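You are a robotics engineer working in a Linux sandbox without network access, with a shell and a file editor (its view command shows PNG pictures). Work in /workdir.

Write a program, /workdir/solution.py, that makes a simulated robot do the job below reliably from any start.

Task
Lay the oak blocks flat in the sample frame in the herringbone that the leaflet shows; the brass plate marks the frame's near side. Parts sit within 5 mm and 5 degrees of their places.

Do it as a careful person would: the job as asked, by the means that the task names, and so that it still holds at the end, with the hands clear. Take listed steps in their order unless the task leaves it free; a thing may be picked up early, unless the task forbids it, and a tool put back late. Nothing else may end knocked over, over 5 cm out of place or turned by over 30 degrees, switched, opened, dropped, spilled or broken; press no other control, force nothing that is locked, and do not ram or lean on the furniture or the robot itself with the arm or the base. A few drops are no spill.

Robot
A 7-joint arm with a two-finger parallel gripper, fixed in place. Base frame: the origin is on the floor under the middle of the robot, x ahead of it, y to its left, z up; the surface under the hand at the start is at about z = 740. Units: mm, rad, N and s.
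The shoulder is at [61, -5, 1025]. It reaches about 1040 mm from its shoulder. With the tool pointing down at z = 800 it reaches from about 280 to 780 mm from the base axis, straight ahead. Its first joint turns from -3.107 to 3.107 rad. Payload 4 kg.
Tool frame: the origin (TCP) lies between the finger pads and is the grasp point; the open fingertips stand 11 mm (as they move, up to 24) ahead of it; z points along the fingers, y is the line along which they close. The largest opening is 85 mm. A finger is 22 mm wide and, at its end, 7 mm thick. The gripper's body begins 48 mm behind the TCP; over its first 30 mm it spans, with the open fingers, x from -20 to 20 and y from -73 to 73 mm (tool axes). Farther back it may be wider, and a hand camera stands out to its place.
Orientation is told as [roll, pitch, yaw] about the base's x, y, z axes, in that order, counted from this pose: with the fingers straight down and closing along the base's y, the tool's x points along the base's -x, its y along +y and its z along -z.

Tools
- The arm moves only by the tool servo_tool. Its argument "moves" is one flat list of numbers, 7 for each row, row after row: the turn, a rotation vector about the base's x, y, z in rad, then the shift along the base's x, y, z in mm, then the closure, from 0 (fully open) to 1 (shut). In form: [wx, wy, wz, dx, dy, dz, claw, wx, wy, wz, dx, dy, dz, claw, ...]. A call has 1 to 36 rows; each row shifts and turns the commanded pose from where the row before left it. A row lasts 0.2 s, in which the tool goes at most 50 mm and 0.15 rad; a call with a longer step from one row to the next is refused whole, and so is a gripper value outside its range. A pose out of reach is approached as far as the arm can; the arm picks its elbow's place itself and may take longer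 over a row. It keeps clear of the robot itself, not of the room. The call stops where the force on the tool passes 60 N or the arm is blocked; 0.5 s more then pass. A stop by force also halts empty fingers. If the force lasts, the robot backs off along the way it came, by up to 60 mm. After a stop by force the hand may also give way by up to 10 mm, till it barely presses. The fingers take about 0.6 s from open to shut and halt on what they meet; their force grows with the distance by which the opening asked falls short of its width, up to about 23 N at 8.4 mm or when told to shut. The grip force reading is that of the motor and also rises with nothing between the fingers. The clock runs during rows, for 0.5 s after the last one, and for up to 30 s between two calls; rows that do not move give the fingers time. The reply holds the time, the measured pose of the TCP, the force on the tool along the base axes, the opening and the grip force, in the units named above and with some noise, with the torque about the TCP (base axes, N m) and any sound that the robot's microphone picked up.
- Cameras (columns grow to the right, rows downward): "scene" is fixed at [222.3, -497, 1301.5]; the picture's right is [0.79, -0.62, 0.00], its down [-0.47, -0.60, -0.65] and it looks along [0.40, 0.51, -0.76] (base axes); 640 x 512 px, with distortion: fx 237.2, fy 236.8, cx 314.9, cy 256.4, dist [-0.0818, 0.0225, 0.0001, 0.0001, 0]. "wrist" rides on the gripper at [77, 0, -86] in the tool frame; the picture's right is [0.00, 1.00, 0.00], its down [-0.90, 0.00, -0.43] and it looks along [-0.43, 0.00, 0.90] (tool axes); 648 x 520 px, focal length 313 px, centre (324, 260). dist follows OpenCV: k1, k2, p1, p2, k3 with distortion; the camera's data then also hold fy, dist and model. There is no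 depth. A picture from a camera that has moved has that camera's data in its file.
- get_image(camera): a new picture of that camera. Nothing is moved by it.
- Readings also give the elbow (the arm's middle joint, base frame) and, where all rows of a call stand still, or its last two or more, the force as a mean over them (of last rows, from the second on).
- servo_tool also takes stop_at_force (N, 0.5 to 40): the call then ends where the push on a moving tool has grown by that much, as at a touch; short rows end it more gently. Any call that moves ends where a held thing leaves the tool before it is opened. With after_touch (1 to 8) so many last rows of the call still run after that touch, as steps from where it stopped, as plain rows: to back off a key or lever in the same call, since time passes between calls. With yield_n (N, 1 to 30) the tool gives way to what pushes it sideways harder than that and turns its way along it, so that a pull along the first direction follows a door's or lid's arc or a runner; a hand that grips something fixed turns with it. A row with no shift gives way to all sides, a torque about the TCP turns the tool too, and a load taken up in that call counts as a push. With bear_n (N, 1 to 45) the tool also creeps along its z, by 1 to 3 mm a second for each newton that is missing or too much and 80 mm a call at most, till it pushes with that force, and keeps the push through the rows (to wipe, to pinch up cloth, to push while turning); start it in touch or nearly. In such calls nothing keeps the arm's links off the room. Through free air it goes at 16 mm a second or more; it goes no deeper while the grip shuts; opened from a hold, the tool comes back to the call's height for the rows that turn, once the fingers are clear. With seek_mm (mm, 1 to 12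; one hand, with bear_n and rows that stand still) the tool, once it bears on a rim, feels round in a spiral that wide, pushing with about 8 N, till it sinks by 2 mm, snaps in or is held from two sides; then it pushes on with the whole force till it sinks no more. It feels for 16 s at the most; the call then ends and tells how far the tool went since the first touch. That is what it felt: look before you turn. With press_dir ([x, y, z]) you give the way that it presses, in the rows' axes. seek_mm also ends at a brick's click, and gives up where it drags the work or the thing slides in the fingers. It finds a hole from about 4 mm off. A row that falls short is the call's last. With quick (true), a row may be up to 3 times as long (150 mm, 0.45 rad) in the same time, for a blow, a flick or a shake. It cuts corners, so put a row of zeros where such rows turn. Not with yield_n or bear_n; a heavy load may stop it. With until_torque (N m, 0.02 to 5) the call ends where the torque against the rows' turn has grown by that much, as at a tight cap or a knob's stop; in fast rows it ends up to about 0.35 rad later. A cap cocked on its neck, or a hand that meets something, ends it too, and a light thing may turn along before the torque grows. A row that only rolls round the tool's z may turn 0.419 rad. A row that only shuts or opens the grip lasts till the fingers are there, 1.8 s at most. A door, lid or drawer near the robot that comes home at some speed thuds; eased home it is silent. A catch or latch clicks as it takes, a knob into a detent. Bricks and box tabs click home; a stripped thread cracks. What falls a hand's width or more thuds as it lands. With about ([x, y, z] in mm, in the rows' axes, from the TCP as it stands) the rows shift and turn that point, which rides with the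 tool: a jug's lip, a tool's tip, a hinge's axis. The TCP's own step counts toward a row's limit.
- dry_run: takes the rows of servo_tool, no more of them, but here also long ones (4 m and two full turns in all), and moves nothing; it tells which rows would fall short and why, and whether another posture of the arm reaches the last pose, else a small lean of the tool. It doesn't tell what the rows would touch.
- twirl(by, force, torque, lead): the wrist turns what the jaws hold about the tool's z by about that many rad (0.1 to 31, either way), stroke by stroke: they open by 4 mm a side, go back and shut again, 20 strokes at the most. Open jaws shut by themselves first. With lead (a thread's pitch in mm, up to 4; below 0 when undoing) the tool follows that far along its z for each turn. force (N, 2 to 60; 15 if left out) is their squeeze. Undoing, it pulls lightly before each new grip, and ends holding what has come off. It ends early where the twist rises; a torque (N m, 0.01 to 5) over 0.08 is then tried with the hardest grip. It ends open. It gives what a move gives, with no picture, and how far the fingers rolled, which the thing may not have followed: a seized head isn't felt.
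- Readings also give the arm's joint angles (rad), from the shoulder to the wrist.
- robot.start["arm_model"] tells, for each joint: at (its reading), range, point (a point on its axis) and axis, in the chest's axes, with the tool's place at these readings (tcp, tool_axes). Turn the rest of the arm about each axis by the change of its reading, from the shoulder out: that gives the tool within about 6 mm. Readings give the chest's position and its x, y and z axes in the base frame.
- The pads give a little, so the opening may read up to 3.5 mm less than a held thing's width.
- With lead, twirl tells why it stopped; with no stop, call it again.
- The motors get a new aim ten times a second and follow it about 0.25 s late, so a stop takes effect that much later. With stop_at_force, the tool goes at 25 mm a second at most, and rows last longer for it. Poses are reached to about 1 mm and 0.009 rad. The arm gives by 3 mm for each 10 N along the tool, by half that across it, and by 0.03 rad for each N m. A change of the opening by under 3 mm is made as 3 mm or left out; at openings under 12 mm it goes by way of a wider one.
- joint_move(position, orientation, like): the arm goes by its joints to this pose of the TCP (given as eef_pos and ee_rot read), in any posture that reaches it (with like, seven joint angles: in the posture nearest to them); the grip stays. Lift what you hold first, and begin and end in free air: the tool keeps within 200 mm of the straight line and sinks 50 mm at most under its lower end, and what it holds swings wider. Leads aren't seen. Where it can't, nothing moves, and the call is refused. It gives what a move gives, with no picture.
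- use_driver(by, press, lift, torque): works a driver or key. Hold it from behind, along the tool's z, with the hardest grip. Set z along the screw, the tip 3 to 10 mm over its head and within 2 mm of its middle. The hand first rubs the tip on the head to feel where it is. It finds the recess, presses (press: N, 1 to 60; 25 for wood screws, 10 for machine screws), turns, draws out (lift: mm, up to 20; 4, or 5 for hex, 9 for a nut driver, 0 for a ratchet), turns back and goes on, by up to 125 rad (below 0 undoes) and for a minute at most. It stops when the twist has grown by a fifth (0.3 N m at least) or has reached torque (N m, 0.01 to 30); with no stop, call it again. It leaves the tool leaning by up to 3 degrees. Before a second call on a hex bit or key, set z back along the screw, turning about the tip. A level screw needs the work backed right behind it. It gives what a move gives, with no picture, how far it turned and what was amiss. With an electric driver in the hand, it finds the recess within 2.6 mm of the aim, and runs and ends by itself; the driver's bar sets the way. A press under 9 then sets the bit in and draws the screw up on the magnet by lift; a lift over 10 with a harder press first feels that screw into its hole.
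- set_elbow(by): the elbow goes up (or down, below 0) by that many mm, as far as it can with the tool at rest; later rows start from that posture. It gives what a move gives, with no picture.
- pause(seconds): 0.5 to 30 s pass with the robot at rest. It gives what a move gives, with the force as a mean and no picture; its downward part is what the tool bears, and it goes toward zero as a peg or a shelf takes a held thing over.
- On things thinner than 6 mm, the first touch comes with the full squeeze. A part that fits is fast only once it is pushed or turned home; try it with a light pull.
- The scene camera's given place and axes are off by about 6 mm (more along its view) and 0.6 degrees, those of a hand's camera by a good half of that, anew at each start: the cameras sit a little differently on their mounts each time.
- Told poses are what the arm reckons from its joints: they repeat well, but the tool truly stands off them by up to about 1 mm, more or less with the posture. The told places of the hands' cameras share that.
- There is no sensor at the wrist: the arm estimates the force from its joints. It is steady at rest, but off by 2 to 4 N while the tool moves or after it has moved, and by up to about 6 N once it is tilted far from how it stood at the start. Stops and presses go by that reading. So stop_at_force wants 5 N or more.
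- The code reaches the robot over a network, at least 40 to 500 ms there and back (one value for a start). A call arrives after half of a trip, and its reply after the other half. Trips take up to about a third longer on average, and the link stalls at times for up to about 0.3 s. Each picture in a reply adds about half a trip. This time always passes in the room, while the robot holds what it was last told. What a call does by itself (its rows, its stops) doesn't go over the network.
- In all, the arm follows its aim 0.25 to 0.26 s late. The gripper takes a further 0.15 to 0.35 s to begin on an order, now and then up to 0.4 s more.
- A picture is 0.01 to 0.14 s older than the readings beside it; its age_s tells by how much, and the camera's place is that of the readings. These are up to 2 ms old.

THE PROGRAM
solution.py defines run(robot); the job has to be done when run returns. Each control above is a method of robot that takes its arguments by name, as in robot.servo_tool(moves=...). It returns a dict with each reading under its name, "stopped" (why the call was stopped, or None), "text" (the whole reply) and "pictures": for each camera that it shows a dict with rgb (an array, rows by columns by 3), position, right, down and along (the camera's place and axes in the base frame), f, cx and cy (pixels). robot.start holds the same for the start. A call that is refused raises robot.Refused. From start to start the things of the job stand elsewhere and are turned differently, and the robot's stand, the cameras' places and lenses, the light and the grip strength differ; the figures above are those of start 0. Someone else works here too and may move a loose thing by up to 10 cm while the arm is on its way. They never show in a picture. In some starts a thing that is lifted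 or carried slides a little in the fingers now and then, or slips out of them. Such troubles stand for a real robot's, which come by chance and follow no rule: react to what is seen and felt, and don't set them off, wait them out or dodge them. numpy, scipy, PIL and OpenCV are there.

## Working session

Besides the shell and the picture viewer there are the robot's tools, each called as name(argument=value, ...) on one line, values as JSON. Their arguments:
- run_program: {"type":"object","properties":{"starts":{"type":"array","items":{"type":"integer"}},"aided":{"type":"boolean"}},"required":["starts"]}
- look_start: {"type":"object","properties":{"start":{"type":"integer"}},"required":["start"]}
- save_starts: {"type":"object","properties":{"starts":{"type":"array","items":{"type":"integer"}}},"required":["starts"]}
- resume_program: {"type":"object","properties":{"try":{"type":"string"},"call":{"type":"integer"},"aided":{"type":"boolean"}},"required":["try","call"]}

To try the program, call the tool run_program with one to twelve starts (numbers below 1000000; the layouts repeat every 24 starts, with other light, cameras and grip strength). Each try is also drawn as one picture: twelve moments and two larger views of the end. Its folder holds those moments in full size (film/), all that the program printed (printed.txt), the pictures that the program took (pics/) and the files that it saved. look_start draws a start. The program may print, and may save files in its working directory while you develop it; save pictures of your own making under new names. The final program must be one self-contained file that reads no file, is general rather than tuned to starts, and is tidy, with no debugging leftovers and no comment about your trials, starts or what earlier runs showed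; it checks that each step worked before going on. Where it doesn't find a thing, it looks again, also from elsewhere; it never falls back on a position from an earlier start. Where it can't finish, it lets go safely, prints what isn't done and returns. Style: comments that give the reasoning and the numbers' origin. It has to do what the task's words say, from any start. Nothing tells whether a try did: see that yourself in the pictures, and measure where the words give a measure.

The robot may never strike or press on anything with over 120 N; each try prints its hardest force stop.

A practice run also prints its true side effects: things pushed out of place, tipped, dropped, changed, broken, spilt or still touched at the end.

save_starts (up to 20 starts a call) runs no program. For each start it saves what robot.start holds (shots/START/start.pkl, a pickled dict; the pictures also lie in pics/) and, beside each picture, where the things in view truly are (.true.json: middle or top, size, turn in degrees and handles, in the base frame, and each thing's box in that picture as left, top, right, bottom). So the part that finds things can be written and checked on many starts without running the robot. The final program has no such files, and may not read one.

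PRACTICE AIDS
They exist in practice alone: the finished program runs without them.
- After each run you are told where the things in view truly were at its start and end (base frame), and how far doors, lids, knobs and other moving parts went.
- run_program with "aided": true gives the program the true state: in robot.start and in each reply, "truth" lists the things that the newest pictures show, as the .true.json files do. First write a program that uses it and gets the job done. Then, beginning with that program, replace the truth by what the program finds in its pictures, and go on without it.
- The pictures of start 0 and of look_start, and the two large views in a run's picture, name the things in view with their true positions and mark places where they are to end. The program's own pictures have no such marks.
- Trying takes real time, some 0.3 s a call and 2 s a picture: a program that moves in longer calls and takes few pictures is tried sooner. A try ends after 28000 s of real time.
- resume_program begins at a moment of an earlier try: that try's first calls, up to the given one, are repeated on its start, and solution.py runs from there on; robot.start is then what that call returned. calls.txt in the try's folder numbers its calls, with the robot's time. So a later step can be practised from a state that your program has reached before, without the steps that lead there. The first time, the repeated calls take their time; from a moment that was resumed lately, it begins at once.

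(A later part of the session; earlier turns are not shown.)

```bash
cd /workdir && grep -m1 -A12 '^ease' runs/020_start19/log.txt | cut -c1-185; echo; for s in 22 8; do grep -v ' mv \|look\|frame \[' runs/020_start$s/log.txt | grep -A1 '^ease\|^slide' | grep -v '^--' | cut -c1-110; echo; done
```

```text
ease long smoked block [302.25  71.32 780.1 ] [-3.97 11.99  0.  ]
      mv 293.3 17 [281.66  -0.82 829.79] err [0.06 0.94 0.27] [-2.85 -1.47  2.2 ] F [1.4, -0.2, 1.9] w 0.0 q7 -0.62 
      mv 295.3 7 [281.76  -1.52 813.89] err [ 0.16  0.24 -0.63] [-2.85 -1.47  2.2 ] F [2.4, -0.7, 0.1] w 0.0 q7 -0.679 
      mv 298.2 12 [289.06  17.18 814.39] err [ 1.24 -0.25 -0.13] [-2.85 -1.47  2.2 ] F [0.4, 1.4, -0.2] w 0.0 q7 -0.733 
      mv 299.2 2 [287.76  15.78 814.49] err [-0.53  0.98  0.1 ] [ 0.05  0.02 -0.04] F [0.7, -0.2, -0.9] w 0.0 q7 -0.728 
      mv 303.8 19 [335.08  69.93 829.83] err [-1.74 -1.03  0.2 ] [-0.09 -4.88  1.96] F [0.6, 1.0, 0.4] w 0.0 q7 -2.224 
      mv 305.7 7 [336.48  71.13 814.83] err [-0.34  0.17  0.2 ] [ 3.02  1.47 -3.03] F [-1.0, 0.6, -0.3] w 0.0 q7 -2.229 
      mv 307.9 8 [325.98  74.83 814.83] err [1.02 0.03 0.2 ] [ 3.02  1.47 -3.03] F [2.3, -1.6, -0.9] w 0.0 q7 -2.248 
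      mv 308.8 2 [328.28  74.33 815.13] err [-0.08  0.27  0.3 ] [ 0.02 -0.05 -0.03] F [2.4, 0.0, 0.5] w 0.0 q7 -2.244 
      mv 316.8 35 [295.07  81.87 829.32] err [ 1.29  0.62 -0.92] [-1.55 -3.01  1.45] F [1.6, -1.2, 0.0] w 0.0 q7 0.66 
      mv 321.3 21 [292.77  81.97 802.22] err [-1.01  0.72  1.98] [-1.55 -3.01  1.45] F [1.5, 0.0, 1.4] w 0.0 q7 0.543 stopped in row 20: the force on the tool chan
      mv 322.3 2 [293.07  81.87 802.03] err [-0.71  0.62  1.78] [1.84 0.69 1.97] F [0.0, 0.6, 6.7] w 0.0 q7 0.546 
MISHAP the fingertips have met nothing

ease short smoked block [571.07  38.22 767.69] [ 1.1  -3.63  0.  ]
   measure short smoked block [572.94  34.16 770.95] 4.2 3.2 [1.   0.   0.82] 227
ease short smoked block [572.94  34.16 770.95] [-0.65  2.55  0.  ]
   measure short smoked block [573.08  33.92 770.65] 3.7 5.4 [1.   0.   0.82] 227
ease short smoked block [573.08  33.92 770.65] [-1.08  2.76  0.  ]
   measure short smoked block [573.22  33.88 770.56] 3.7 5.6 [1.   0.   0.83] 227
ease short smoked block [573.22  33.88 770.56] [-1.25  2.88  0.  ]
   measure short smoked block [573.11  33.92 770.76] 3.7 5.3 [1.   0.   0.82] 227
ease short smoked block [573.11  33.92 770.76] [-1.28  2.71  0.  ]
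   measure short smoked block [572.94  33.8  770.69] 3.6 5.6 [1.   0.   0.82] 227
slide short smoked block [572.94  33.8  770.69] [ -7.56 119.76   0.  ]
   measure short smoked block [565.6  152.85 767.62] 6.1 9.7 [0.03 0.   0.16] 227

ease long pale block [522.74  12.71 768.53] [ 0.89 -6.12  0.  ]
   measure long pale block [522.29   7.08 768.53] -0.9 0.0 [1.   0.   0.99] 221
slide long pale block [ 501.42 -100.07  750.53] [15.   -0.15  0.  ]
   measure long pale block [515.43 -99.59 750.53] -0.4 0.0 [0.97 0.   0.97] 221
slide long pale block [515.43 -99.59 750.53] [15.   -0.11  0.  ]
   measure long pale block [ 530.44 -100.11  750.53] -0.4 0.0 [0.96 0.   0.98] 221
slide long pale block [ 530.44 -100.11  750.53] [15.  -0.1  0. ]
   measure long pale block [545.64 -99.94 750.53] -0.3 0.0 [0.97 0.   0.97] 221
slide long pale block [545.64 -99.94 750.53] [15.   -0.09  0.  ]
   measure long pale block [ 560.63 -100.38  750.53] -0.4 0.0 [0.97 0.   0.97] 220
slide long pale block [ 560.63 -100.38  750.53] [15.  -0.1  0. ]
   measure long pale block [ 575.93 -100.77  750.53] -0.4 0.0 [0.97 0.   0.98] 220
slide long pale block [ 575.93 -100.77  750.53] [15.  -0.1  0. ]
   measure long pale block [ 590.37 -101.14  750.53] -0.3 0.0 [0.97 0.   0.97] 220
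slide long pale block [ 590.37 -101.14  750.53] [15.   -0.08  0.  ]
   measure long pale block [ 604.6  -101.66  750.53] -0.4 0.0 [0.97 0.   0.98] 221
```

```bash
cd /workdir && cat mk.sh ed.py lg.sh && cat parts/p1.py parts/p2.py
```

```text
#!/bin/bash
cd /workdir
cat parts/p1.py parts/p2.py parts/p3.py parts/p3b.py parts/p4.py parts/p5.py parts/p6.py > sol_dev.py
if [ "$1" = final ]; then grep -v '#DEV' sol_dev.py > solution.py; else cp sol_dev.py solution.py; fi
python -c "import solution" && wc -l solution.py
def sub(part,*pairs):
    f=f'/workdir/parts/{part}.py';s=open(f).read()
    for a,b in zip(pairs[::2],pairs[1::2]):
        if isinstance(a,tuple):
            i=s.index(a[0]);j=s.index(a[1],i) if a[1] else len(s);s=s[:i]+b+s[j:]
        else:
            assert s.count(a)==1,(s.count(a),a);s=s.replace(a,b)
    open(f,'w').write(s)
#!/bin/bash
# short digest of the given runs
for d in $(ls -d /workdir/runs/$1_*); do echo "== $(basename $d): grips $(grep -c '  grip' $d/log.txt) parks $(grep -c ^park $d/log.txt) slides $(grep -c ^slide $d/log.txt) searches $(grep -c ^search $d/log.txt) $(grep 'look ' $d/log.txt | tail -1)"; grep MISHAP $d/log.txt | sed -E 's/MISHAP (a .* block|the block)?//' | sort | uniq -c | tr '\n' ';' | tr -s ' '; echo; done
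"""Lay eleven oak blocks in the sample frame in the leaflet's herringbone.

Frame and blocks are boxes of known size, so they are measured by fitting such
boxes to the hand camera's pictures. Each block is taken by its top few
millimetres, measured again in the fingers against the frame, lowered where
there is most play, slid up to its neighbours and let go. What to do next is
always decided from where the blocks were last seen, so one that was moved,
has slipped or has hung up is just found again and dealt with where it lies.

Units are mm, rad and N. The hand's axes are those that ee_rot turns: x away
from the camera, y along the closing fingers, z from the TCP up to the wrist.
"""
import functools
import itertools
from collections import Counter, namedtuple

import cv2
import numpy as np
from scipy.spatial.transform import Rotation
np.set_printoptions(precision=2, suppress=True, linewidth=200)  #DEV
def LOG(*a): print(*a, file=open('log.txt', 'a'))  #DEV
import pickle, copy, time  #DEV
DATA, JOB = [], []  #DEV
def RECORD(arm, pic):  #DEV
    b = JOB[0].bench; P = lambda p: p and (p.centre.copy(), p.axes.copy(), getattr(p, 'size', 0), getattr(p, 'shade', 0))  #DEV
    DATA.append(dict(pic={k: v for k, v in pic.items() if k != 'rgb'}, hand=P(arm.pose), width=arm.width, frame=P(b.frame), leaflet=P(b.leaflet), blocks=[P(x) for x in b.blocks], mount=P(b.rig.mount), gains=b.rig.gains, bench=b.rig.bench, outline=b.outline))  #DEV
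    LOG('      look', len(DATA) - 1, 'cpu', round(time.process_time())); DATA[-1]['n'] = arm.count; pickle.dump(DATA, open('data.pkl', 'wb'))  #DEV

# ---------------------------------------------------------------- the parts

BENCH_GUESS = 740.0                  # from the job's text; a touch refines it
CELL = 40.0                          # the pattern's pitch; blocks are 1 mm less
THICK = 20.0                         # of a block
BEVEL = 0.8                          # on a block's edges
FRAME_SIZE = (269.0, 189.0, 29.0)    # outside
WELL = np.array([120.5, 80.5])       # half the room between the frame's walls
FLOOR = 18.0                         # the frame's floor above the bench
LEAFLET_SIZE = (420.0, 297.0, 8.0)   # A3 on a board
LEAFLET_SLOPE = np.radians(60)

# The leaflet's view from above as 6 x 4 cells, counted from the near left
# corner with the brass plate nearest. `step` is the leaflet's step. Within a
# step the order leaves each block an open side or the low rim beside it as
# long as that is possible. Each joint has 1 mm of play; `offset` (x, y) spends
# that of the early joints on the blocks that have to close a line.
Slot = namedtuple("Slot", "step shade column row columns rows offset")
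PATTERN = (
    Slot(2, "smoked", 0, 2, 1, 2, (-1.0, 1.0)),
    Slot(2, "smoked", 1, 3, 1, 1, (-1.6, 1.0)),
    Slot(2, "pale", 2, 3, 3, 1, (-1.8, 1.0)),
    Slot(2, "smoked", 5, 1, 1, 3, (1.0, 1.0)),
    Slot(3, "smoked", 4, 0, 1, 3, (0.5, 0.4)),
    Slot(3, "pale", 1, 2, 3, 1, (-0.2, 1.5)),
    Slot(3, "smoked", 3, 0, 1, 2, (1.0, 0.7)),
    Slot(3, "pale", 0, 1, 3, 1, (0.5, 1.5)),
    Slot(4, "smoked", 2, 0, 1, 1, (1.5, 0.7)),
    Slot(4, "pale", 0, 0, 2, 1, (0.7, 0.7)),
    Slot(4, "pale", 5, 0, 1, 1, (-0.3, 0.4)),
)

# ----------------------------------------------------------------- geometry

UP = np.array([0.0, 0.0, 1.0])
SIGNS = np.array(list(itertools.product((-1.0, 1.0), repeat=3)))


def turn(vector):
    return Rotation.from_rotvec(vector).as_matrix()


def turn_of(matrix):
    return Rotation.from_matrix(matrix).as_rotvec()


def length(vectors):
    return np.linalg.norm(vectors, axis=-1)


def unit(vectors):
    return vectors / np.maximum(length(vectors), 1e-9)[..., None]


def wrap(angle, period=2 * np.pi):
    return (angle + period / 2) % period - period / 2


def swing(start, end):
    """The shortest rotation vector from one direction to another."""
    axis = np.cross(start, end)
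    return unit(axis) * np.arctan2(length(axis), start @ end)


class Pose:
    """A place and three axes (columns) in the base frame."""

    def __init__(self, centre, axes):
        self.centre = np.array(centre, float)
        self.axes = np.array(axes, float)

    def local(self, points):
        return (points - self.centre) @ self.axes

    def world(self, points):
        return self.centre + np.asarray(points, float) @ self.axes.T

    def __matmul__(self, other):
        return Pose(self.world(other.centre), self.axes @ other.axes)

    def inverse(self):
        return Pose(-self.centre @ self.axes, self.axes.T)

    def shifted(self, shift):
        return Pose(self.centre + shift, self.axes)

    def put(self, pose):
        self.centre, self.axes = pose.centre.copy(), pose.axes.copy()

    def move(self, shift, rotation, pivot):
        matrix = turn(rotation)
        self.centre = pivot + matrix @ (self.centre - pivot) + shift
        self.axes = matrix @ self.axes

    @property
    def yaw(self):
        return np.arctan2(self.axes[1, 0], self.axes[0, 0])

    @property
    def tilt(self):
        return np.arccos(min(1.0, abs(self.axes[2, 2])))


class Box(Pose):
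    """A thing or a part of one; `shade` tells what it looks like."""

    def __init__(self, centre, axes, size, shade):
        super().__init__(centre, axes)
        self.size = tuple(size)
        self.half = np.array(size) / 2
        self.shade = shade

    def at(self, pose):
        return Box(pose.centre, pose.axes, self.size, self.shade)

    def part(self, centre, size, shade):
        return Box(self.world(centre), self.axes, size, shade)

    @property
    def kind(self):
        return self.shade, self.size

    @property
    def corners(self):
        return self.world(SIGNS * self.half)

    def distance(self, points):
        """From the surface; below 0 inside."""
        beyond = np.abs(self.local(points)) - self.half
        return length(np.maximum(beyond, 0)) + np.minimum(beyond.max(-1), 0)

    def hit(self, origins, rays):
        """The multiple of each ray at which it enters the box, else inf."""
        along = rays @ self.axes
        along = np.where(np.abs(along) < 1e-9, 1e-9, along)
        middle, spread = -self.local(origins) / along, self.half / np.abs(along)
        enter, leave = (middle - spread).max(-1), (middle + spread).min(-1)
        return np.where((enter < leave) & (leave > 0), enter, np.inf)


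def block_size(cells):
    return cells * CELL - 1, CELL - 1, THICK


def kind_of(slot):
    return slot.shade, block_size(slot.columns * slot.rows)


def name_of(kind):
    shade, size = kind
    return f"{('square', 'short', 'long')[int(size[0] // CELL)]} {shade} block"


def slot_pose(slot):
    """In the frame's axes. Pale grain runs along the frame, smoked across."""
    return Pose([CELL * (slot.column + slot.columns / 2 - 3),
                 CELL * (slot.row + slot.rows / 2 - 2),
                 FLOOR + THICK / 2 - FRAME_SIZE[2] / 2],
                turn(UP * (np.pi / 2 if slot.shade == "smoked" else 0)))


def frame_parts(frame):
    """The floor and the four walls."""
    long, wide, high = FRAME_SIZE
    wall = long / 2 - WELL[0]
    parts = [frame.part([0, 0, (FLOOR - high) / 2], (long, wide, FLOOR), "frame")]
    for side in (-1, 1):
        x, y = side * (WELL + wall / 2)
        parts.append(frame.part([x, 0, 0], (wall, wide, high), "frame"))
        parts.append(frame.part([0, y, 0], (long, wall, high), "frame"))
    return parts


def brass_plate(frame):
    """Its top face, on the middle of the near wall."""
    return frame.part([0, -89.65, 15.2], (79.6, 11.3, 0.2), "brass")


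def height_under(points, things, bench):
    """The top of whatever lies at the points' x and y."""
    sky = bench + 500
    origins = np.array(points, float)
    origins[..., 2] = sky
    height = np.full(origins.shape[:-1], bench)
    for thing in things:
        height = np.maximum(height, sky - thing.hit(origins, -UP))
    return height


@functools.lru_cache(maxsize=None)
def edge_points(size, pitch):
    """Points along a box's edges, with the edge's way and its faces' normals."""
    half, axes, rows = np.array(size) / 2, np.eye(3), []
    for k, s, t in itertools.product(range(3), (-1, 1), (-1, 1)):
        first, second = s * axes[k - 1], t * axes[k - 2]
        count = max(2, round(size[k] / pitch))
        for share in (np.arange(count) + 0.5) / count * 2 - 1:
            point = (first + second) * half + axes[k] * share * (half[k] - 1.5)
            rows.append((point, axes[k], first, second))
    return tuple(np.array(column) for column in zip(*rows))


@functools.lru_cache(maxsize=None)
def face_points(size, pitch):
    """Points over a box's faces, with their normals and the area of each."""
    half, axes, rows = np.array(size) / 2, np.eye(3), []
    counts = [max(2, round(side / pitch)) for side in size]
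    ticks = [((np.arange(n) + 0.5) / n * 2 - 1) * h for n, h in zip(counts, half)]
    for k, s in itertools.product(range(3), (-1, 1)):
        area = size[k - 1] * size[k - 2] / counts[k - 1] / counts[k - 2]
        for a, b in itertools.product(ticks[k - 1], ticks[k - 2]):
            point = s * half[k] * axes[k] + a * axes[k - 1] + b * axes[k - 2]
            rows.append((point, s * axes[k], area))
    return tuple(np.array(column) for column in zip(*rows))


# ----------------------------------------------------------------- pictures

def ramp(value, low, high):
    """0 at `low`, 1 at `high`, straight between."""
    return np.clip((value - low) / (high - low), 0, 1)


def tones(rgb):
    """Log brightness, log red over green and log green over blue.

    The two ratios hardly change with shadow; 6 grey levels calm dark noise.
    """
    log = np.log(np.maximum(rgb, 0) + 6)
    return log.mean(-1), log[..., 0] - log[..., 1], log[..., 1] - log[..., 2]


def sample(image, pixels):
    """Bilinear values at an (n, m, 2) array of pixels."""
    pixels = pixels.astype(np.float32)
    return cv2.remap(image, pixels[..., 0], pixels[..., 1], cv2.INTER_LINEAR,
                     borderMode=cv2.BORDER_REPLICATE)


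class Rig:
    """What is learnt about the set-up: bench, camera mount and colour cast."""

    def __init__(self):
        self.bench = BENCH_GUESS
        self.mount = Pose(np.zeros(3), np.eye(3))
        self.gains = np.ones(3, np.float32)

    def balance(self, pictures):
        """Make the bench, the commonest nearly grey surface, exactly grey."""
        rgb = np.vstack([p["rgb"][::4, ::4].reshape(-1, 3) for p in pictures]).astype(float)
        _, red, yellow = tones(rgb)
        rgb = rgb[(np.hypot(red, yellow) < 0.25) & (rgb.mean(1) > 70)]
        self.gains = (1 / np.median(rgb / rgb.mean(1, keepdims=True), 0)).astype(np.float32)


class Camera:
    """The geometry of one picture."""

    def __init__(self, picture, mount=None):
        self.told = Pose(picture["position"],
                         np.column_stack([picture[k] for k in ("right", "down", "along")]))
        self.mount = mount
        self.focal = np.array([picture["f"], picture.get("fy", picture["f"])])
        self.middle = np.array([picture["cx"], picture["cy"]])
        self.radial = picture.get("dist")
        self.rgb = picture["rgb"].astype(np.float32)
        self.shape = self.rgb.shape[:2]

    @property
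    def eye(self):
        return self.told @ self.mount if self.mount else self.told

    def project(self, points):
        seen = self.eye.local(points)
        flat = seen[..., :2] / np.maximum(seen[..., 2:], 1)
        if self.radial is not None:
            square = np.minimum((flat ** 2).sum(-1, keepdims=True), 9)
            flat = flat * (1 + self.radial[0] * square + self.radial[1] * square ** 2)
        return flat * self.focal + self.middle

    def rays(self, pixels):
        """One unit deep; for the hand camera, whose lens does not distort."""
        flat = (pixels - self.middle) / self.focal
        return np.concatenate([flat, np.ones_like(flat[..., :1])], -1) @ self.eye.axes.T

    def on_level(self, pixels, height):
        rays, eye = self.rays(pixels), self.eye.centre
        return eye + rays * (height - eye[2]) / np.minimum(rays[..., 2:], -1e-3)

    def index(self, pixels):
        """Row and column; what lies outside lands on the picture's border."""
        return (np.clip(pixels[..., 1] + 0.5, 0, self.shape[0] - 1).astype(int),
                np.clip(pixels[..., 0] + 0.5, 0, self.shape[1] - 1).astype(int))

    def cover(self, boxes, margin=0):
        """The pixels that the boxes cover, widened by `margin` pixels."""
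        mask = np.zeros(self.shape, np.uint8)
        for box in boxes:
            points = np.vstack([box.corners, box.world(edge_points(box.size, 30)[0])])
            points = points[self.eye.local(points)[:, 2] > 10]
            if len(points) > 2:
                pixels = self.project(points).round().astype(np.int32)
                cv2.fillConvexPoly(mask, cv2.convexHull(pixels), 1)
        return cv2.dilate(mask, np.ones((2 * margin + 1,) * 2, np.uint8)) > 0


class View(Camera):
    """A picture of the hand camera, with its pixels sorted by material."""

    def __init__(self, rig, picture, hand, opening):
        super().__init__(picture, rig.mount)
        self.rgb *= rig.gains
        self.clear = ~self.cover([part.at(hand @ part) for part in gripper_parts(opening)], 7)
        self.clear[:3] = self.clear[-3:] = self.clear[:, :3] = self.clear[:, -3:] = False
        light, red, yellow = tones(cv2.GaussianBlur(self.rgb, (0, 0), 1.0))
        # Exposure follows the subject, so brightness is taken against the bench.
        grey = self.clear & (np.hypot(red, yellow) < 0.06) & (light > np.log(70))
        light -= np.median(light[grey]) if grey.sum() > 2000 else np.log(140)
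        # Typical (light, red, yellow): pale oak (0.1, 0.18, 0.31), smoked oak
        # (-0.4, 0.32, 0.30), frame (-0.6, 0.18, 0.16), brass (-0.2, 0.24, 0.9).
        brass = ramp(yellow - red, 0.3, 0.42)
        smoked = (ramp(red - 0.08 * ramp(light, -0.7, -1.4), 0.21, 0.26)
                  * ramp(yellow - red, 0.15, 0.09))
        pale = (ramp(yellow, 0.12, 0.22) * ramp(red, 0.05, 0.11) * (1 - smoked) * (1 - brass)
                * ramp(yellow - red + 0.15 * light, -0.02, 0.04))
        wood = ramp(red + 0.08 * np.clip(-light, 0, 0.8), 0.06, 0.11)
        self.share = {"pale": pale, "smoked": smoked, "brass": brass, "wood": wood,
                      "frame": wood * ramp(light, -0.15, -0.3) * (1 - smoked) * (1 - pale)}


# --------------------------------------------------- fitting boxes to edges

Edges = namedtuple("Edges", "points slopes misses weights")


def visible_edges(view, box, others):
    """Edge points in plain sight, their pixels, outward normals and weights."""
    is_block = box.shade in ("pale", "smoked")
    points, ways, first, second = edge_points(box.size, 2.5 if is_block else 4)
    eye = view.eye.centre
    sight = box.local(eye) - points
    facing = np.array([(unit(sight) * normal).sum(1) for normal in (first, second)])
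    outline = (facing > 0).sum(0) == 1
    # An edge between two seen faces counts on blocks only, only round the
    # bright top, and only where the side shows 4 pixels wide or more.
    top = box.axes[2]
    crease = (is_block & (np.maximum(first @ top, second @ top) > 0.7)
              & (facing.min(0) * THICK * view.focal[0] / length(sight) > 4))
    side = np.where((first @ top < second @ top)[:, None], first - second, second - first)
    out = unit(np.cross(ways, sight))
    out *= np.sign((out * np.where(outline[:, None], first + second, side)).sum(1))[:, None]
    if is_block:
        cut = np.minimum(np.abs((first * out).sum(1)), np.abs((second * out).sum(1)))
        points = points - BEVEL * np.where(outline[:, None], out * cut[:, None],
                                           (first + second) / 2)
    # Creases are rounded and lower edges lie in shadow: both count less.
    weights = np.where(outline & ((first + second) @ top > -0.5), 1.0, 0.3)
    points, ways, out = box.world(points), ways @ box.axes.T, out @ box.axes.T
    pixels = view.project(points)
    keep = (outline | crease) & view.clear[view.index(pixels)]
    if box.shade == "frame":
        keep &= brass_plate(box).distance(points) > 6
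    for other in others:
        if other is not box and keep.any():
            keep &= other.hit(eye, points - eye) > 1 - 2 / length(sight)
    normals = unit(view.project(points + ways) - pixels)[:, ::-1] * (1, -1)
    normals *= np.sign((normals * (view.project(points + out) - pixels)).sum(1))[:, None]
    return points[keep], pixels[keep], normals[keep], weights[keep]


def contrast(rgb):
    """Change per pixel along rows that are sampled at half pixels.

    Hue counts more than brightness, which shadows change too.
    """
    change = np.gradient(cv2.GaussianBlur(rgb, (7, 1), 1.2), 0.5, axis=1)
    bright = change.mean(-1)
    return np.sqrt(bright ** 2 + 3 * ((change - bright[..., None]) ** 2).sum(-1))


def find_edges(view, box, others, reach):
    """Look up to `reach` mm across each expected edge for the real one.

    Gives the points, how many pixels each moves per mm of shift, by how many
    pixels each misses, and weights that are 0 where no edge was found.
    """
    points, pixels, normals, weights = visible_edges(view, box, others)
    if not len(points):
        return Edges(points, points, weights, weights)
    slopes = np.column_stack([((view.project(points + axis * 0.1) - pixels) * normals).sum(1)
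                              for axis in np.eye(3)]) / 0.1
    span = np.maximum(reach * length(slopes), 2.0)[:, None]
    steps = np.arange(-np.ceil(span.max()) - 3, np.ceil(span.max()) + 3.1, 0.5)
    line = pixels[:, None] + steps[:, None] * normals[:, None]
    along = (normals[:, ::-1] * (1, -1))[:, None]
    rgb = np.mean([sample(view.rgb, line + k * along) for k in range(-2, 3)], 0)
    # Blur mixes light, not grey levels: only with the gamma of 2.2 undone does
    # the steepest change lie on the edge, whichever side is the brighter.
    steepness = contrast(rgb ** 2.2)
    strength = contrast(rgb)
    rgb = cv2.GaussianBlur(rgb, (7, 1), 1.2)
    inner, outer = tones(np.roll(rgb, 3, 1)), tones(np.roll(rgb, -3, 1))
    darker, greyer, bluer = (a - b for a, b in zip(inner, outer))
    # Going outward, the material's own colour has to end at its edge.
    sense = {"pale": np.maximum(darker / 0.15, bluer / 0.1),
             "smoked": np.maximum(darker / 0.15, greyer / 0.07),
             "brass": bluer / 0.2,
             "frame": np.maximum(-darker / 0.4, greyer / 0.05) * (outer[1] < 0.08)
             * (inner[2] - inner[1] < 0.15)}[box.shade]
    own = np.roll(sample(view.share["wood" if box.shade == "frame" else box.shade], line), 5, 1)
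    peak = (steepness >= np.roll(steepness, 1, 1)) & (steepness > np.roll(steepness, -1, 1))
    merit = (np.sqrt(strength) * ramp(sense, 0.2, 1) * (0.4 + 0.6 * own) * peak
             * (np.abs(steps) <= span) * np.exp(-0.7 * (steps / span) ** 2))
    rows, best = np.arange(len(points)), np.clip(merit.argmax(1), 1, len(steps) - 2)
    before, top, after = (steepness[rows, best + k] for k in (-1, 0, 1))
    fraction = np.clip((after - before) / np.maximum(2 * (2 * top - before - after), 1e-6), -1, 1)
    return Edges(points, slopes, steps[best] + 0.5 * fraction,
                 weights * ramp(merit[rows, best], 0.7, 2.2))


def trust(edges, reach):
    """Least-squares weights that fade out for stray edges (Cauchy's).

    Errors run along an edge, so a point counts as good to a pixel only.
    """
    scale = np.maximum(0.35 * reach * length(edges.slopes), 0.6)
    return edges.weights / (1 + (edges.misses / scale) ** 2)


def levers(edges, pivot, axes):
    """Pixels per shift along, and per turn about, the given axes."""
    return np.hstack([edges.slopes @ axes, np.cross(edges.points - pivot, edges.slopes) @ axes])


def fit(views, boxes, others, doubt, reaches=(5, 3, 2, 1.2, 1.2), axes=np.eye(3)):
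    """Move the boxes, as one body, onto the edges in the views.

    `doubt` is how far their pose may be off: three shifts and three turns.
    """
    doubt, total = np.array(doubt, float), np.zeros(6)
    for reach in reaches:
        pivot = boxes[0].centre
        normal, right = np.eye(6), -total
        for view, box in itertools.product(views, boxes):
            edges = find_edges(view, box, others, reach)
            rows = levers(edges, pivot, axes) * doubt
            weighted = rows.T * trust(edges, reach)
            normal, right = normal + weighted @ rows, right + weighted @ edges.misses
        step = np.linalg.solve(normal, right)
        total = total + step
        for box in boxes:
            box.move(axes @ (step * doubt)[:3], axes @ (step * doubt)[3:], pivot)


def edge_support(views, boxes, others):
    """The share of the expected edges that show within a millimetre or so."""
    found = expected = 0.0
    for view, box in itertools.product(views, boxes):
        edges = find_edges(view, box, others, 1.5)
        weights = visible_edges(view, box, others)[3]
        near = np.abs(edges.misses) < np.maximum(1.3, 0.9 * length(edges.slopes))
        found += weights[near & (edges.weights > 0.2 * weights)].sum()
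        expected += weights.sum()
    return found / max(expected, 8)


def turn_to_grain(view, block):
    """Let a square block's x run along its grain, as the longer blocks' does."""
    ticks = np.arange(-14, 15.0)
    top = block.world(grid(ticks, ticks, [np.sign(block.axes[2, 2]) * THICK / 2]))
    light = tones(sample(view.rgb, view.project(top).reshape(len(ticks), -1, 2)))[0]
    along, across = (np.diff(light.mean(1 - k)).std() for k in (0, 1))
    if along > across:
        block.axes = block.axes @ turn(UP * np.pi / 2)


def calibrate(rig, views, frame, blocks):
    """Find the camera's true seat, so that all views agree on all things.

    Unknown are the seat (off by some 3 mm and 0.006 rad), each thing's place
    on the bench and the arm's own error (under 1 mm) at each view.
    """
    bodies = [[frame, brass_plate(frame)]] + [[block] for block in blocks]
    doubt = np.array([4] * 3 + [0.01] * 3 + [10, 10, 0.2] * len(bodies) + [0.15] * 3 * len(views))
    total = np.zeros(len(doubt))
    for reach in (7, 5, 3, 2, 1.2, 1.2):
        normal, right = np.eye(len(doubt)), -total
        for (v, view), (b, body) in itertools.product(enumerate(views), enumerate(bodies)):
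            for box in body:
                edges = find_edges(view, box, blocks + [frame] * (b > 0), reach)
                rows = np.zeros((len(edges.points), len(doubt) // 3, 3))
                rows[:, :2] = -levers(edges, view.eye.centre, view.eye.axes).reshape(-1, 2, 3)
                rows[:, 2 + b] = levers(edges, body[0].centre, np.eye(3))[:, (0, 1, 5)]
                rows[:, 2 + len(bodies) + v] = -edges.slopes
                rows = rows.reshape(-1, len(doubt)) * doubt
                weighted = rows.T * trust(edges, reach)
                normal, right = normal + weighted @ rows, right + weighted @ edges.misses
        step = np.linalg.solve(normal, right)
        total = total + step
        step = (step * doubt).reshape(-1, 3)
        rig.mount.put(rig.mount @ Pose(step[0], turn(step[1])))
        for body, (x, y, angle) in zip(bodies, step[2:]):
            pivot = body[0].centre
            for box in body:
                box.move([x, y, 0], UP * angle, pivot)
        for view, shift in zip(views, step[2 + len(bodies):]):
            view.told = view.told.shifted(shift)
```

```bash
cd /workdir && cat parts/p3.py
```

```text
# ----------------------------------------------------------- finding things

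def evolve(score, population, spread, rng, rounds=8, keep=30, brood=600):
    """Random search: breed from the best, with steps that shrink to a tenth."""
    merit = score(population)
    for scale in np.geomspace(1, 0.1, rounds):
        best = np.argsort(-merit)[:keep]
        young = population[rng.choice(best, brood)]
        young = young + (rng.normal(size=young.shape) * spread * scale
                         * (rng.random(young.shape) < 0.7))
        population = np.vstack([population[best], young])
        merit = np.concatenate([merit[best], score(young)])
    return population[merit.argmax()], merit.max()


def spread_out(places, points):
    """The points as they lie for each (x, y, yaw) of `places`."""
    moved = points @ turn(places[:, 2:] * UP).transpose(0, 2, 1)
    return moved + (places * (1, 1, 0))[:, None]


def grid(*ticks):
    return np.stack(np.meshgrid(*ticks, indexing="ij"), -1).reshape(-1, len(ticks))


def find_leaflet(scenes, views, bench, rng):
    """The leaflet's board, which the hand must miss and whose prints are no blocks.

    It is known by its six drawings on white: roughly in the scene camera,
    which sees all of it, then more exactly in the hand camera's views.
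    """
    sheet = grid(np.arange(-203, 204, 14.5), np.arange(-21, 260, 14.0))
    shade = np.where(sheet[:, 1] < 0, 0.55, 1.0)
    # Each drawing's middle, size and brightness, from the sheet's lower middle.
    for x, y, wide, high, value in (
            (-138, 189, 108, 68, 0.2), (0, 192, 110, 72, 0.55), (135, 192, 110, 72, 0.5),
            (-138, 52, 110, 72, 0.65), (0, 75, 110, 70, 0.35), (135, 63, 122, 86, 0.35)):
        shade[(np.abs(sheet - (x, y)) < (wide / 2, high / 2)).all(1)] = value
    cos, sin = np.cos(LEAFLET_SLOPE), np.sin(LEAFLET_SLOPE)
    board = Pose([0, 0, bench + 5], [[0, cos, -sin], [-1, 0, 0], [0, sin, cos]])
    points = board.world(np.column_stack([sheet, np.zeros(len(sheet))]))

    def likeness(cameras, places):
        total = np.zeros(len(places))
        for camera, grey, clear in cameras:
            index = camera.index(camera.project(spread_out(places, points)))
            seen = clear[index]
            count = seen.sum(1, keepdims=True) + 1e-6
            a, b = (seen * (v - (v * seen).sum(1, keepdims=True) / count)
                    for v in (grey[index], shade))
            total += seen.mean(1) * (a * b).sum(1) / ((length(a) + 50) * (length(b) + 0.1))
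        return total

    def prepared(camera, clear):
        return camera, cv2.GaussianBlur(camera.rgb.mean(2), (0, 0), 2), clear

    inside = np.pad(np.ones(np.subtract(scenes[0].shape, 2), bool), 1)
    coarse = functools.partial(likeness, [prepared(scene, inside) for scene in scenes])
    places = grid(np.arange(550, 1150, 20), np.arange(-500, 501, 20), np.arange(-0.8, 0.81, 0.16))
    merit = np.concatenate([coarse(part) for part in np.array_split(places, 20)])
    place, merit = evolve(coarse, places[np.argsort(-merit)[:30]], (12, 12, 0.08), rng, brood=200)
    LOG('leaflet', place, merit)  #DEV
    if merit < 0.35 * len(scenes):
        return None
    fine = functools.partial(likeness, [prepared(view, view.clear) for view in views])
    near = place + rng.uniform(-1, 1, (300, 3)) * (35, 35, 0.06)
    closer, merit = evolve(fine, near, (6, 6, 0.03), rng, rounds=5, keep=10, brood=100)
    x, y, yaw = closer if merit > 0.25 else place
    board = Pose([x, y, 0], turn(UP * yaw)) @ board
    return Box(board.world([0, LEAFLET_SIZE[1] / 2, -LEAFLET_SIZE[2] / 2]), board.axes,
               LEAFLET_SIZE, "paper")


def patches(view, mask, height):
    """For each patch of the mask: its pixels laid on a level, and its area there."""
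    mask = cv2.morphologyEx(mask.astype(np.uint8), cv2.MORPH_OPEN, np.ones((5, 5), np.uint8))
    count, labels = cv2.connectedComponents(mask[::2, ::2])
    for label in range(1, count):
        points = view.on_level(np.argwhere(labels == label)[:, ::-1] * 2.0, height)
        depth = view.eye.local(points)[:, 2]
        area = 4 * (depth ** 3).sum() / view.focal.prod() / (view.eye.centre[2] - height)
        yield points, area


def find_frame(views, others, bench, rng):
    """The frame: a dark rim with bench round it and brass amid its near side."""
    rim, _, first, second = edge_points(FRAME_SIZE, 14)
    upper = (first + second)[:, 2] > 0
    rim, outward = rim[upper] + UP * (bench + FRAME_SIZE[2] / 2), (first + second)[upper] - UP
    plate = grid(np.arange(-32, 33, 8), [-89.5], [bench + FRAME_SIZE[2]])
    probes = ((rim - 6 * outward, "frame", 1), (plate, "brass", 0.5),
              (rim + 8 * outward, "wood", -0.5), (rim + 25 * outward, "frame", -0.5))

    def likeness(places):
        total = np.zeros(len(places))
        for points, material, weight in probes:
            found = seen = 0
            for view in views:
                index = view.index(view.project(spread_out(places, points)))
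                found += (view.share[material][index] * view.clear[index]).sum(1)
                seen += view.clear[index].sum(1)
            total += weight * found / np.maximum(seen, 0.6 * len(points))
        return total

    yaws, places = np.arange(0, 2 * np.pi, 0.08), []
    for view in views:
        mask = (view.share["brass"] > 0.5) & view.clear & ~view.cover(others, 4)
        for points, area in patches(view, mask, bench + FRAME_SIZE[2]):
            if 300 < area < 4000:
                x, y, _ = points.mean(0)
                places.append(np.column_stack([x - 89.5 * np.sin(yaws), y + 89.5 * np.cos(yaws), yaws]))
    if not places:
        return None
    (x, y, yaw), merit = evolve(likeness, np.vstack(places), (8, 8, 0.05), rng, brood=150)
    if merit < 0.7:
        return None
    frame = Box([x, y, bench + FRAME_SIZE[2] / 2], turn(UP * yaw), FRAME_SIZE, "frame")
    fit(views, [frame, brass_plate(frame)], [], (10, 10, 0, 0, 0, 0.1), (10, 7, 5, 3))
    return frame


def unexplained(view, shade, known):
    """The pixels of that shade which no known block or print accounts for."""
    accounted = view.cover([thing for thing in known if thing.shade in (shade, "paper")], 3)
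    return (view.share[shade] > 0.5) & view.clear & ~accounted


def leads(views, shade, known, bench):
    """Patches of points over the bench where most views show that shade unexplained."""
    pitch = 4
    xs, ys = np.arange(-200, 1200, pitch), np.arange(-900, 900, pitch)
    points = grid(xs, ys, [bench + THICK])
    votes = np.zeros(len(points))
    for view in views:
        verdict = unexplained(view, shade, known) - 0.55 * view.clear
        votes += verdict[view.index(view.project(points))] / length(points - view.eye.centre) ** 2
    mask = cv2.morphologyEx((votes > 0).reshape(len(xs), -1).astype(np.uint8),
                            cv2.MORPH_OPEN, np.ones((3, 3), np.uint8))
    labels = cv2.connectedComponents(mask)[1].ravel()
    # From a quarter of a square block's top to three long blocks.
    return [points[labels == label] for label, count in enumerate(np.bincount(labels))
            if 400 < count * pitch ** 2 < 18000]


def colour_support(views, block, known):
    """How a block's place agrees with the colours.

    Gives how much of its top is in sight, the share of its seen faces that has
    its shade, and the share of a band round it into which that shade spills.
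    """
    others = [thing for thing in known if thing is not block]
    points, normals, _ = face_points(block.size, 7)
    points, normals = block.world(points), normals @ block.axes.T
    sight, filled, seen, spilt, band = 0.0, 0.0, 1e-6, 0, 1
    for view in views:
        eye, index = view.eye.centre, view.index(view.project(points))
        facing = np.maximum((unit(eye - points) * normals).sum(1), 0)
        weights = facing * view.clear[index]
        if not weights.any():
            continue
        for other in others:
            weights = weights * (other.hit(eye, points - eye) > 0.99)
        sight = max(sight, weights.sum() / facing.sum())
        filled += weights @ view.share[block.shade][index]
        seen += weights.sum()
        grown = Box(block.centre, block.axes, np.add(block.size, (16, 16, 0)), block.shade)
        ring = view.cover([grown]) & ~view.cover([block], 2) & view.clear
        spilt += (ring & unexplained(view, block.shade, others)).sum()
        band += ring.sum()
    return sight, filled / seen, spilt / band


class Evidence:
    """What one view says for or against a block of one shade at any pose."""

    WAYS = 8    # edge directions told apart

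    def __init__(self, view, shade, known):
        self.view = view
        rows, columns = view.shape
        rays = view.rays(grid(np.arange(0, rows, 2.0), np.arange(0, columns, 2.0))[:, ::-1] + 0.5)
        depth, same = np.full(len(rays), np.inf), np.zeros(len(rays), bool)
        for thing in known:
            where = np.flatnonzero(view.cover([thing], 1)[::2, ::2])
            entry = thing.hit(view.eye.centre, rays[where])
            nearer = entry < depth[where]
            depth[where[nearer]] = entry[nearer]
            same[where[nearer]] = thing.shade in (shade, "paper")
        self.depth, same = (a.reshape((rows + 1) // 2, -1).repeat(2, 0).repeat(2, 1)[:rows, :columns]
                            for a in (depth, same))
        # The right colour speaks for a block unless a known thing explains it.
        same = cv2.dilate(same.astype(np.uint8), np.ones((5, 5), np.uint8)) > 0
        colour = 2 * view.share[shade] - 1
        self.colour = cv2.GaussianBlur(np.where(same, np.minimum(colour, 0), colour) * view.clear,
                                       (0, 0), 2)
        log = np.log(cv2.GaussianBlur(view.rgb, (0, 0), 1.0) + 20)
        across, down = (cv2.Sobel(log, cv2.CV_32F, k, 1 - k) / 8 for k in (1, 0))
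        self.edges = np.zeros((self.WAYS, rows, columns), np.float32)
        explained = np.zeros(self.edges.shape, np.uint8)
        for thing in known:
            _, pixels, normals, _ = visible_edges(view, thing, known)
            for pixel, normal, way in zip(pixels, normals, self.way(normals)):
                ends = (pixel + np.outer((-5, 5), normal[::-1] * (1, -1))).round().astype(int)
                for k in (way - 1, way, (way + 1) % self.WAYS):
                    cv2.line(explained[k], ends[0].tolist(), ends[1].tolist(), 1, 5)
        for k, angle in enumerate(np.arange(self.WAYS) * np.pi / self.WAYS):
            cos, sin = np.float32(np.cos(angle)), np.float32(np.sin(angle))
            step = np.abs(across * cos + down * sin) - np.abs(down * cos - across * sin)
            # Grain changes by up to 2 % a pixel, an edge by 6 % or more.
            edge = ramp(step.max(2), 0.02, 0.06) * view.clear * np.where(explained[k], 0.3, 1)
            self.edges[k] = cv2.GaussianBlur(edge, (0, 0), 2)

    def way(self, normals):
        angle = np.arctan2(normals[..., 1], normals[..., 0])
        return np.round(angle * self.WAYS / np.pi).astype(int) % self.WAYS

    def score(self, centres, axes, size):
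        """Matching area in mm2, with 8 mm2 more for each mm of matching edge."""
        view, eye = self.view, self.view.eye
        eyes = np.einsum("ni,nij->nj", eye.centre - centres, axes)

        def look(points):
            world = centres[:, None] + points @ axes.transpose(0, 2, 1)
            pixels = view.project(world)
            index = view.index(pixels)
            return pixels, index, (world - eye.centre) @ eye.axes[:, 2] < self.depth[index] + 4

        def facing(points, normals):
            return (eyes @ normals.T - (points * normals).sum(1)) / length(eyes)[:, None]

        points, normals, areas = face_points(size, 10)
        _, index, seen = look(points)
        total = (self.colour[index] * seen * np.maximum(facing(points, normals), 0)) @ areas
        points, ways, first, second = edge_points(size, 10)
        pixels, index, seen = look(points)
        seen &= np.maximum(facing(points, first), facing(points, second)) > 0
        way = self.way((look(points + ways)[0] - pixels)[..., ::-1] * (1, -1))
        return total + 8 * 10 * ((self.edges[(way, *index)] - 0.15) * seen).sum(1)


def search_block(evidence, shade, seeds, known, bench, rng, tumbled):
    """The block, of whatever length, that best explains the views near the seeds.

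    It rests on whatever is there: flat or, if `tumbled`, any way up.
    """
    origin = seeds.mean(0) - (200, 200, 0)
    ticks = np.arange(0, 400, 2.0)
    ground = height_under(origin + grid(ticks, ticks, [0]), known, bench)
    # Shrunk by 2 mm, so that a pose that is nearly right still fits its hole.
    ground = cv2.erode(ground.reshape(len(ticks), -1), np.ones((3, 3), np.uint8))

    def poses(size, genes):
        axes = Rotation.from_euler("ZYX", genes[:, 2:]).as_matrix()
        hull = np.vstack([SIGNS * size / 2, edge_points(size, 8)[0], face_points(size, 14)[0]])
        points = hull @ axes.transpose(0, 2, 1)
        cells = (points[..., :2] + genes[:, None, :2] - origin[:2]) / 2 + 0.5
        cells = np.clip(cells, 0, len(ticks) - 1).astype(int)
        rest = (ground[cells[..., 0], cells[..., 1]] - points[..., 2]).max(1)
        return np.column_stack([genes[:, :2], rest]), axes

    def score(size, genes):
        parts = (poses(size, part) for part in np.array_split(genes, len(genes) // 500 + 1))
        return np.concatenate([sum(e.score(*part, size) for e in evidence) for part in parts])

    # Genes: x, y, yaw, pitch, roll. Each family starts from one way of lying:
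    # flat, aslant, on a long side, on an end.
    families = [(0, 0, 0, 0)]
    if tumbled:
        families += [(0, 0, 0.3, 0.1), (0, 0, 0.1, 0.5), (0, 0, 0.3, 0.5),
                     (0, np.pi / 2, 0.15, 0.2), (np.pi / 2, 0, 0.1, 0)]
    found = []
    for size, (*lie, pitch, roll) in itertools.product(map(block_size, (1, 2, 3)), families):
        count = 2500 if pitch else 1200
        genes = rng.normal(size=(count, 5)) * (8, 8, 10, pitch, roll) + (0, 0, 0, *lie)
        genes[:, :2] += seeds.mean(0)[:2]
        # A patch may be several blocks, or only a part of one.
        genes[::2, :2] = (seeds[rng.choice(len(seeds), count // 2), :2]
                          + rng.normal(size=(count // 2, 2)) * size[0] / 8)
        best, merit = evolve(functools.partial(score, size), genes, (6, 6, 0.2, pitch / 2, roll / 2),
                             rng, rounds=10, keep=count // 50, brood=count // 5)
        centres, axes = poses(size, best[None])
        found.append((merit, Box(centres[0], axes[0], size, shade)))
    LOG('  lead', shade, seeds.mean(0), len(seeds) * 16, len(evidence), np.array([f[0] for f in found]).reshape(3, -1).max(1).round())  #DEV
    return max(found, key=lambda pair: pair[0])[1]
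```

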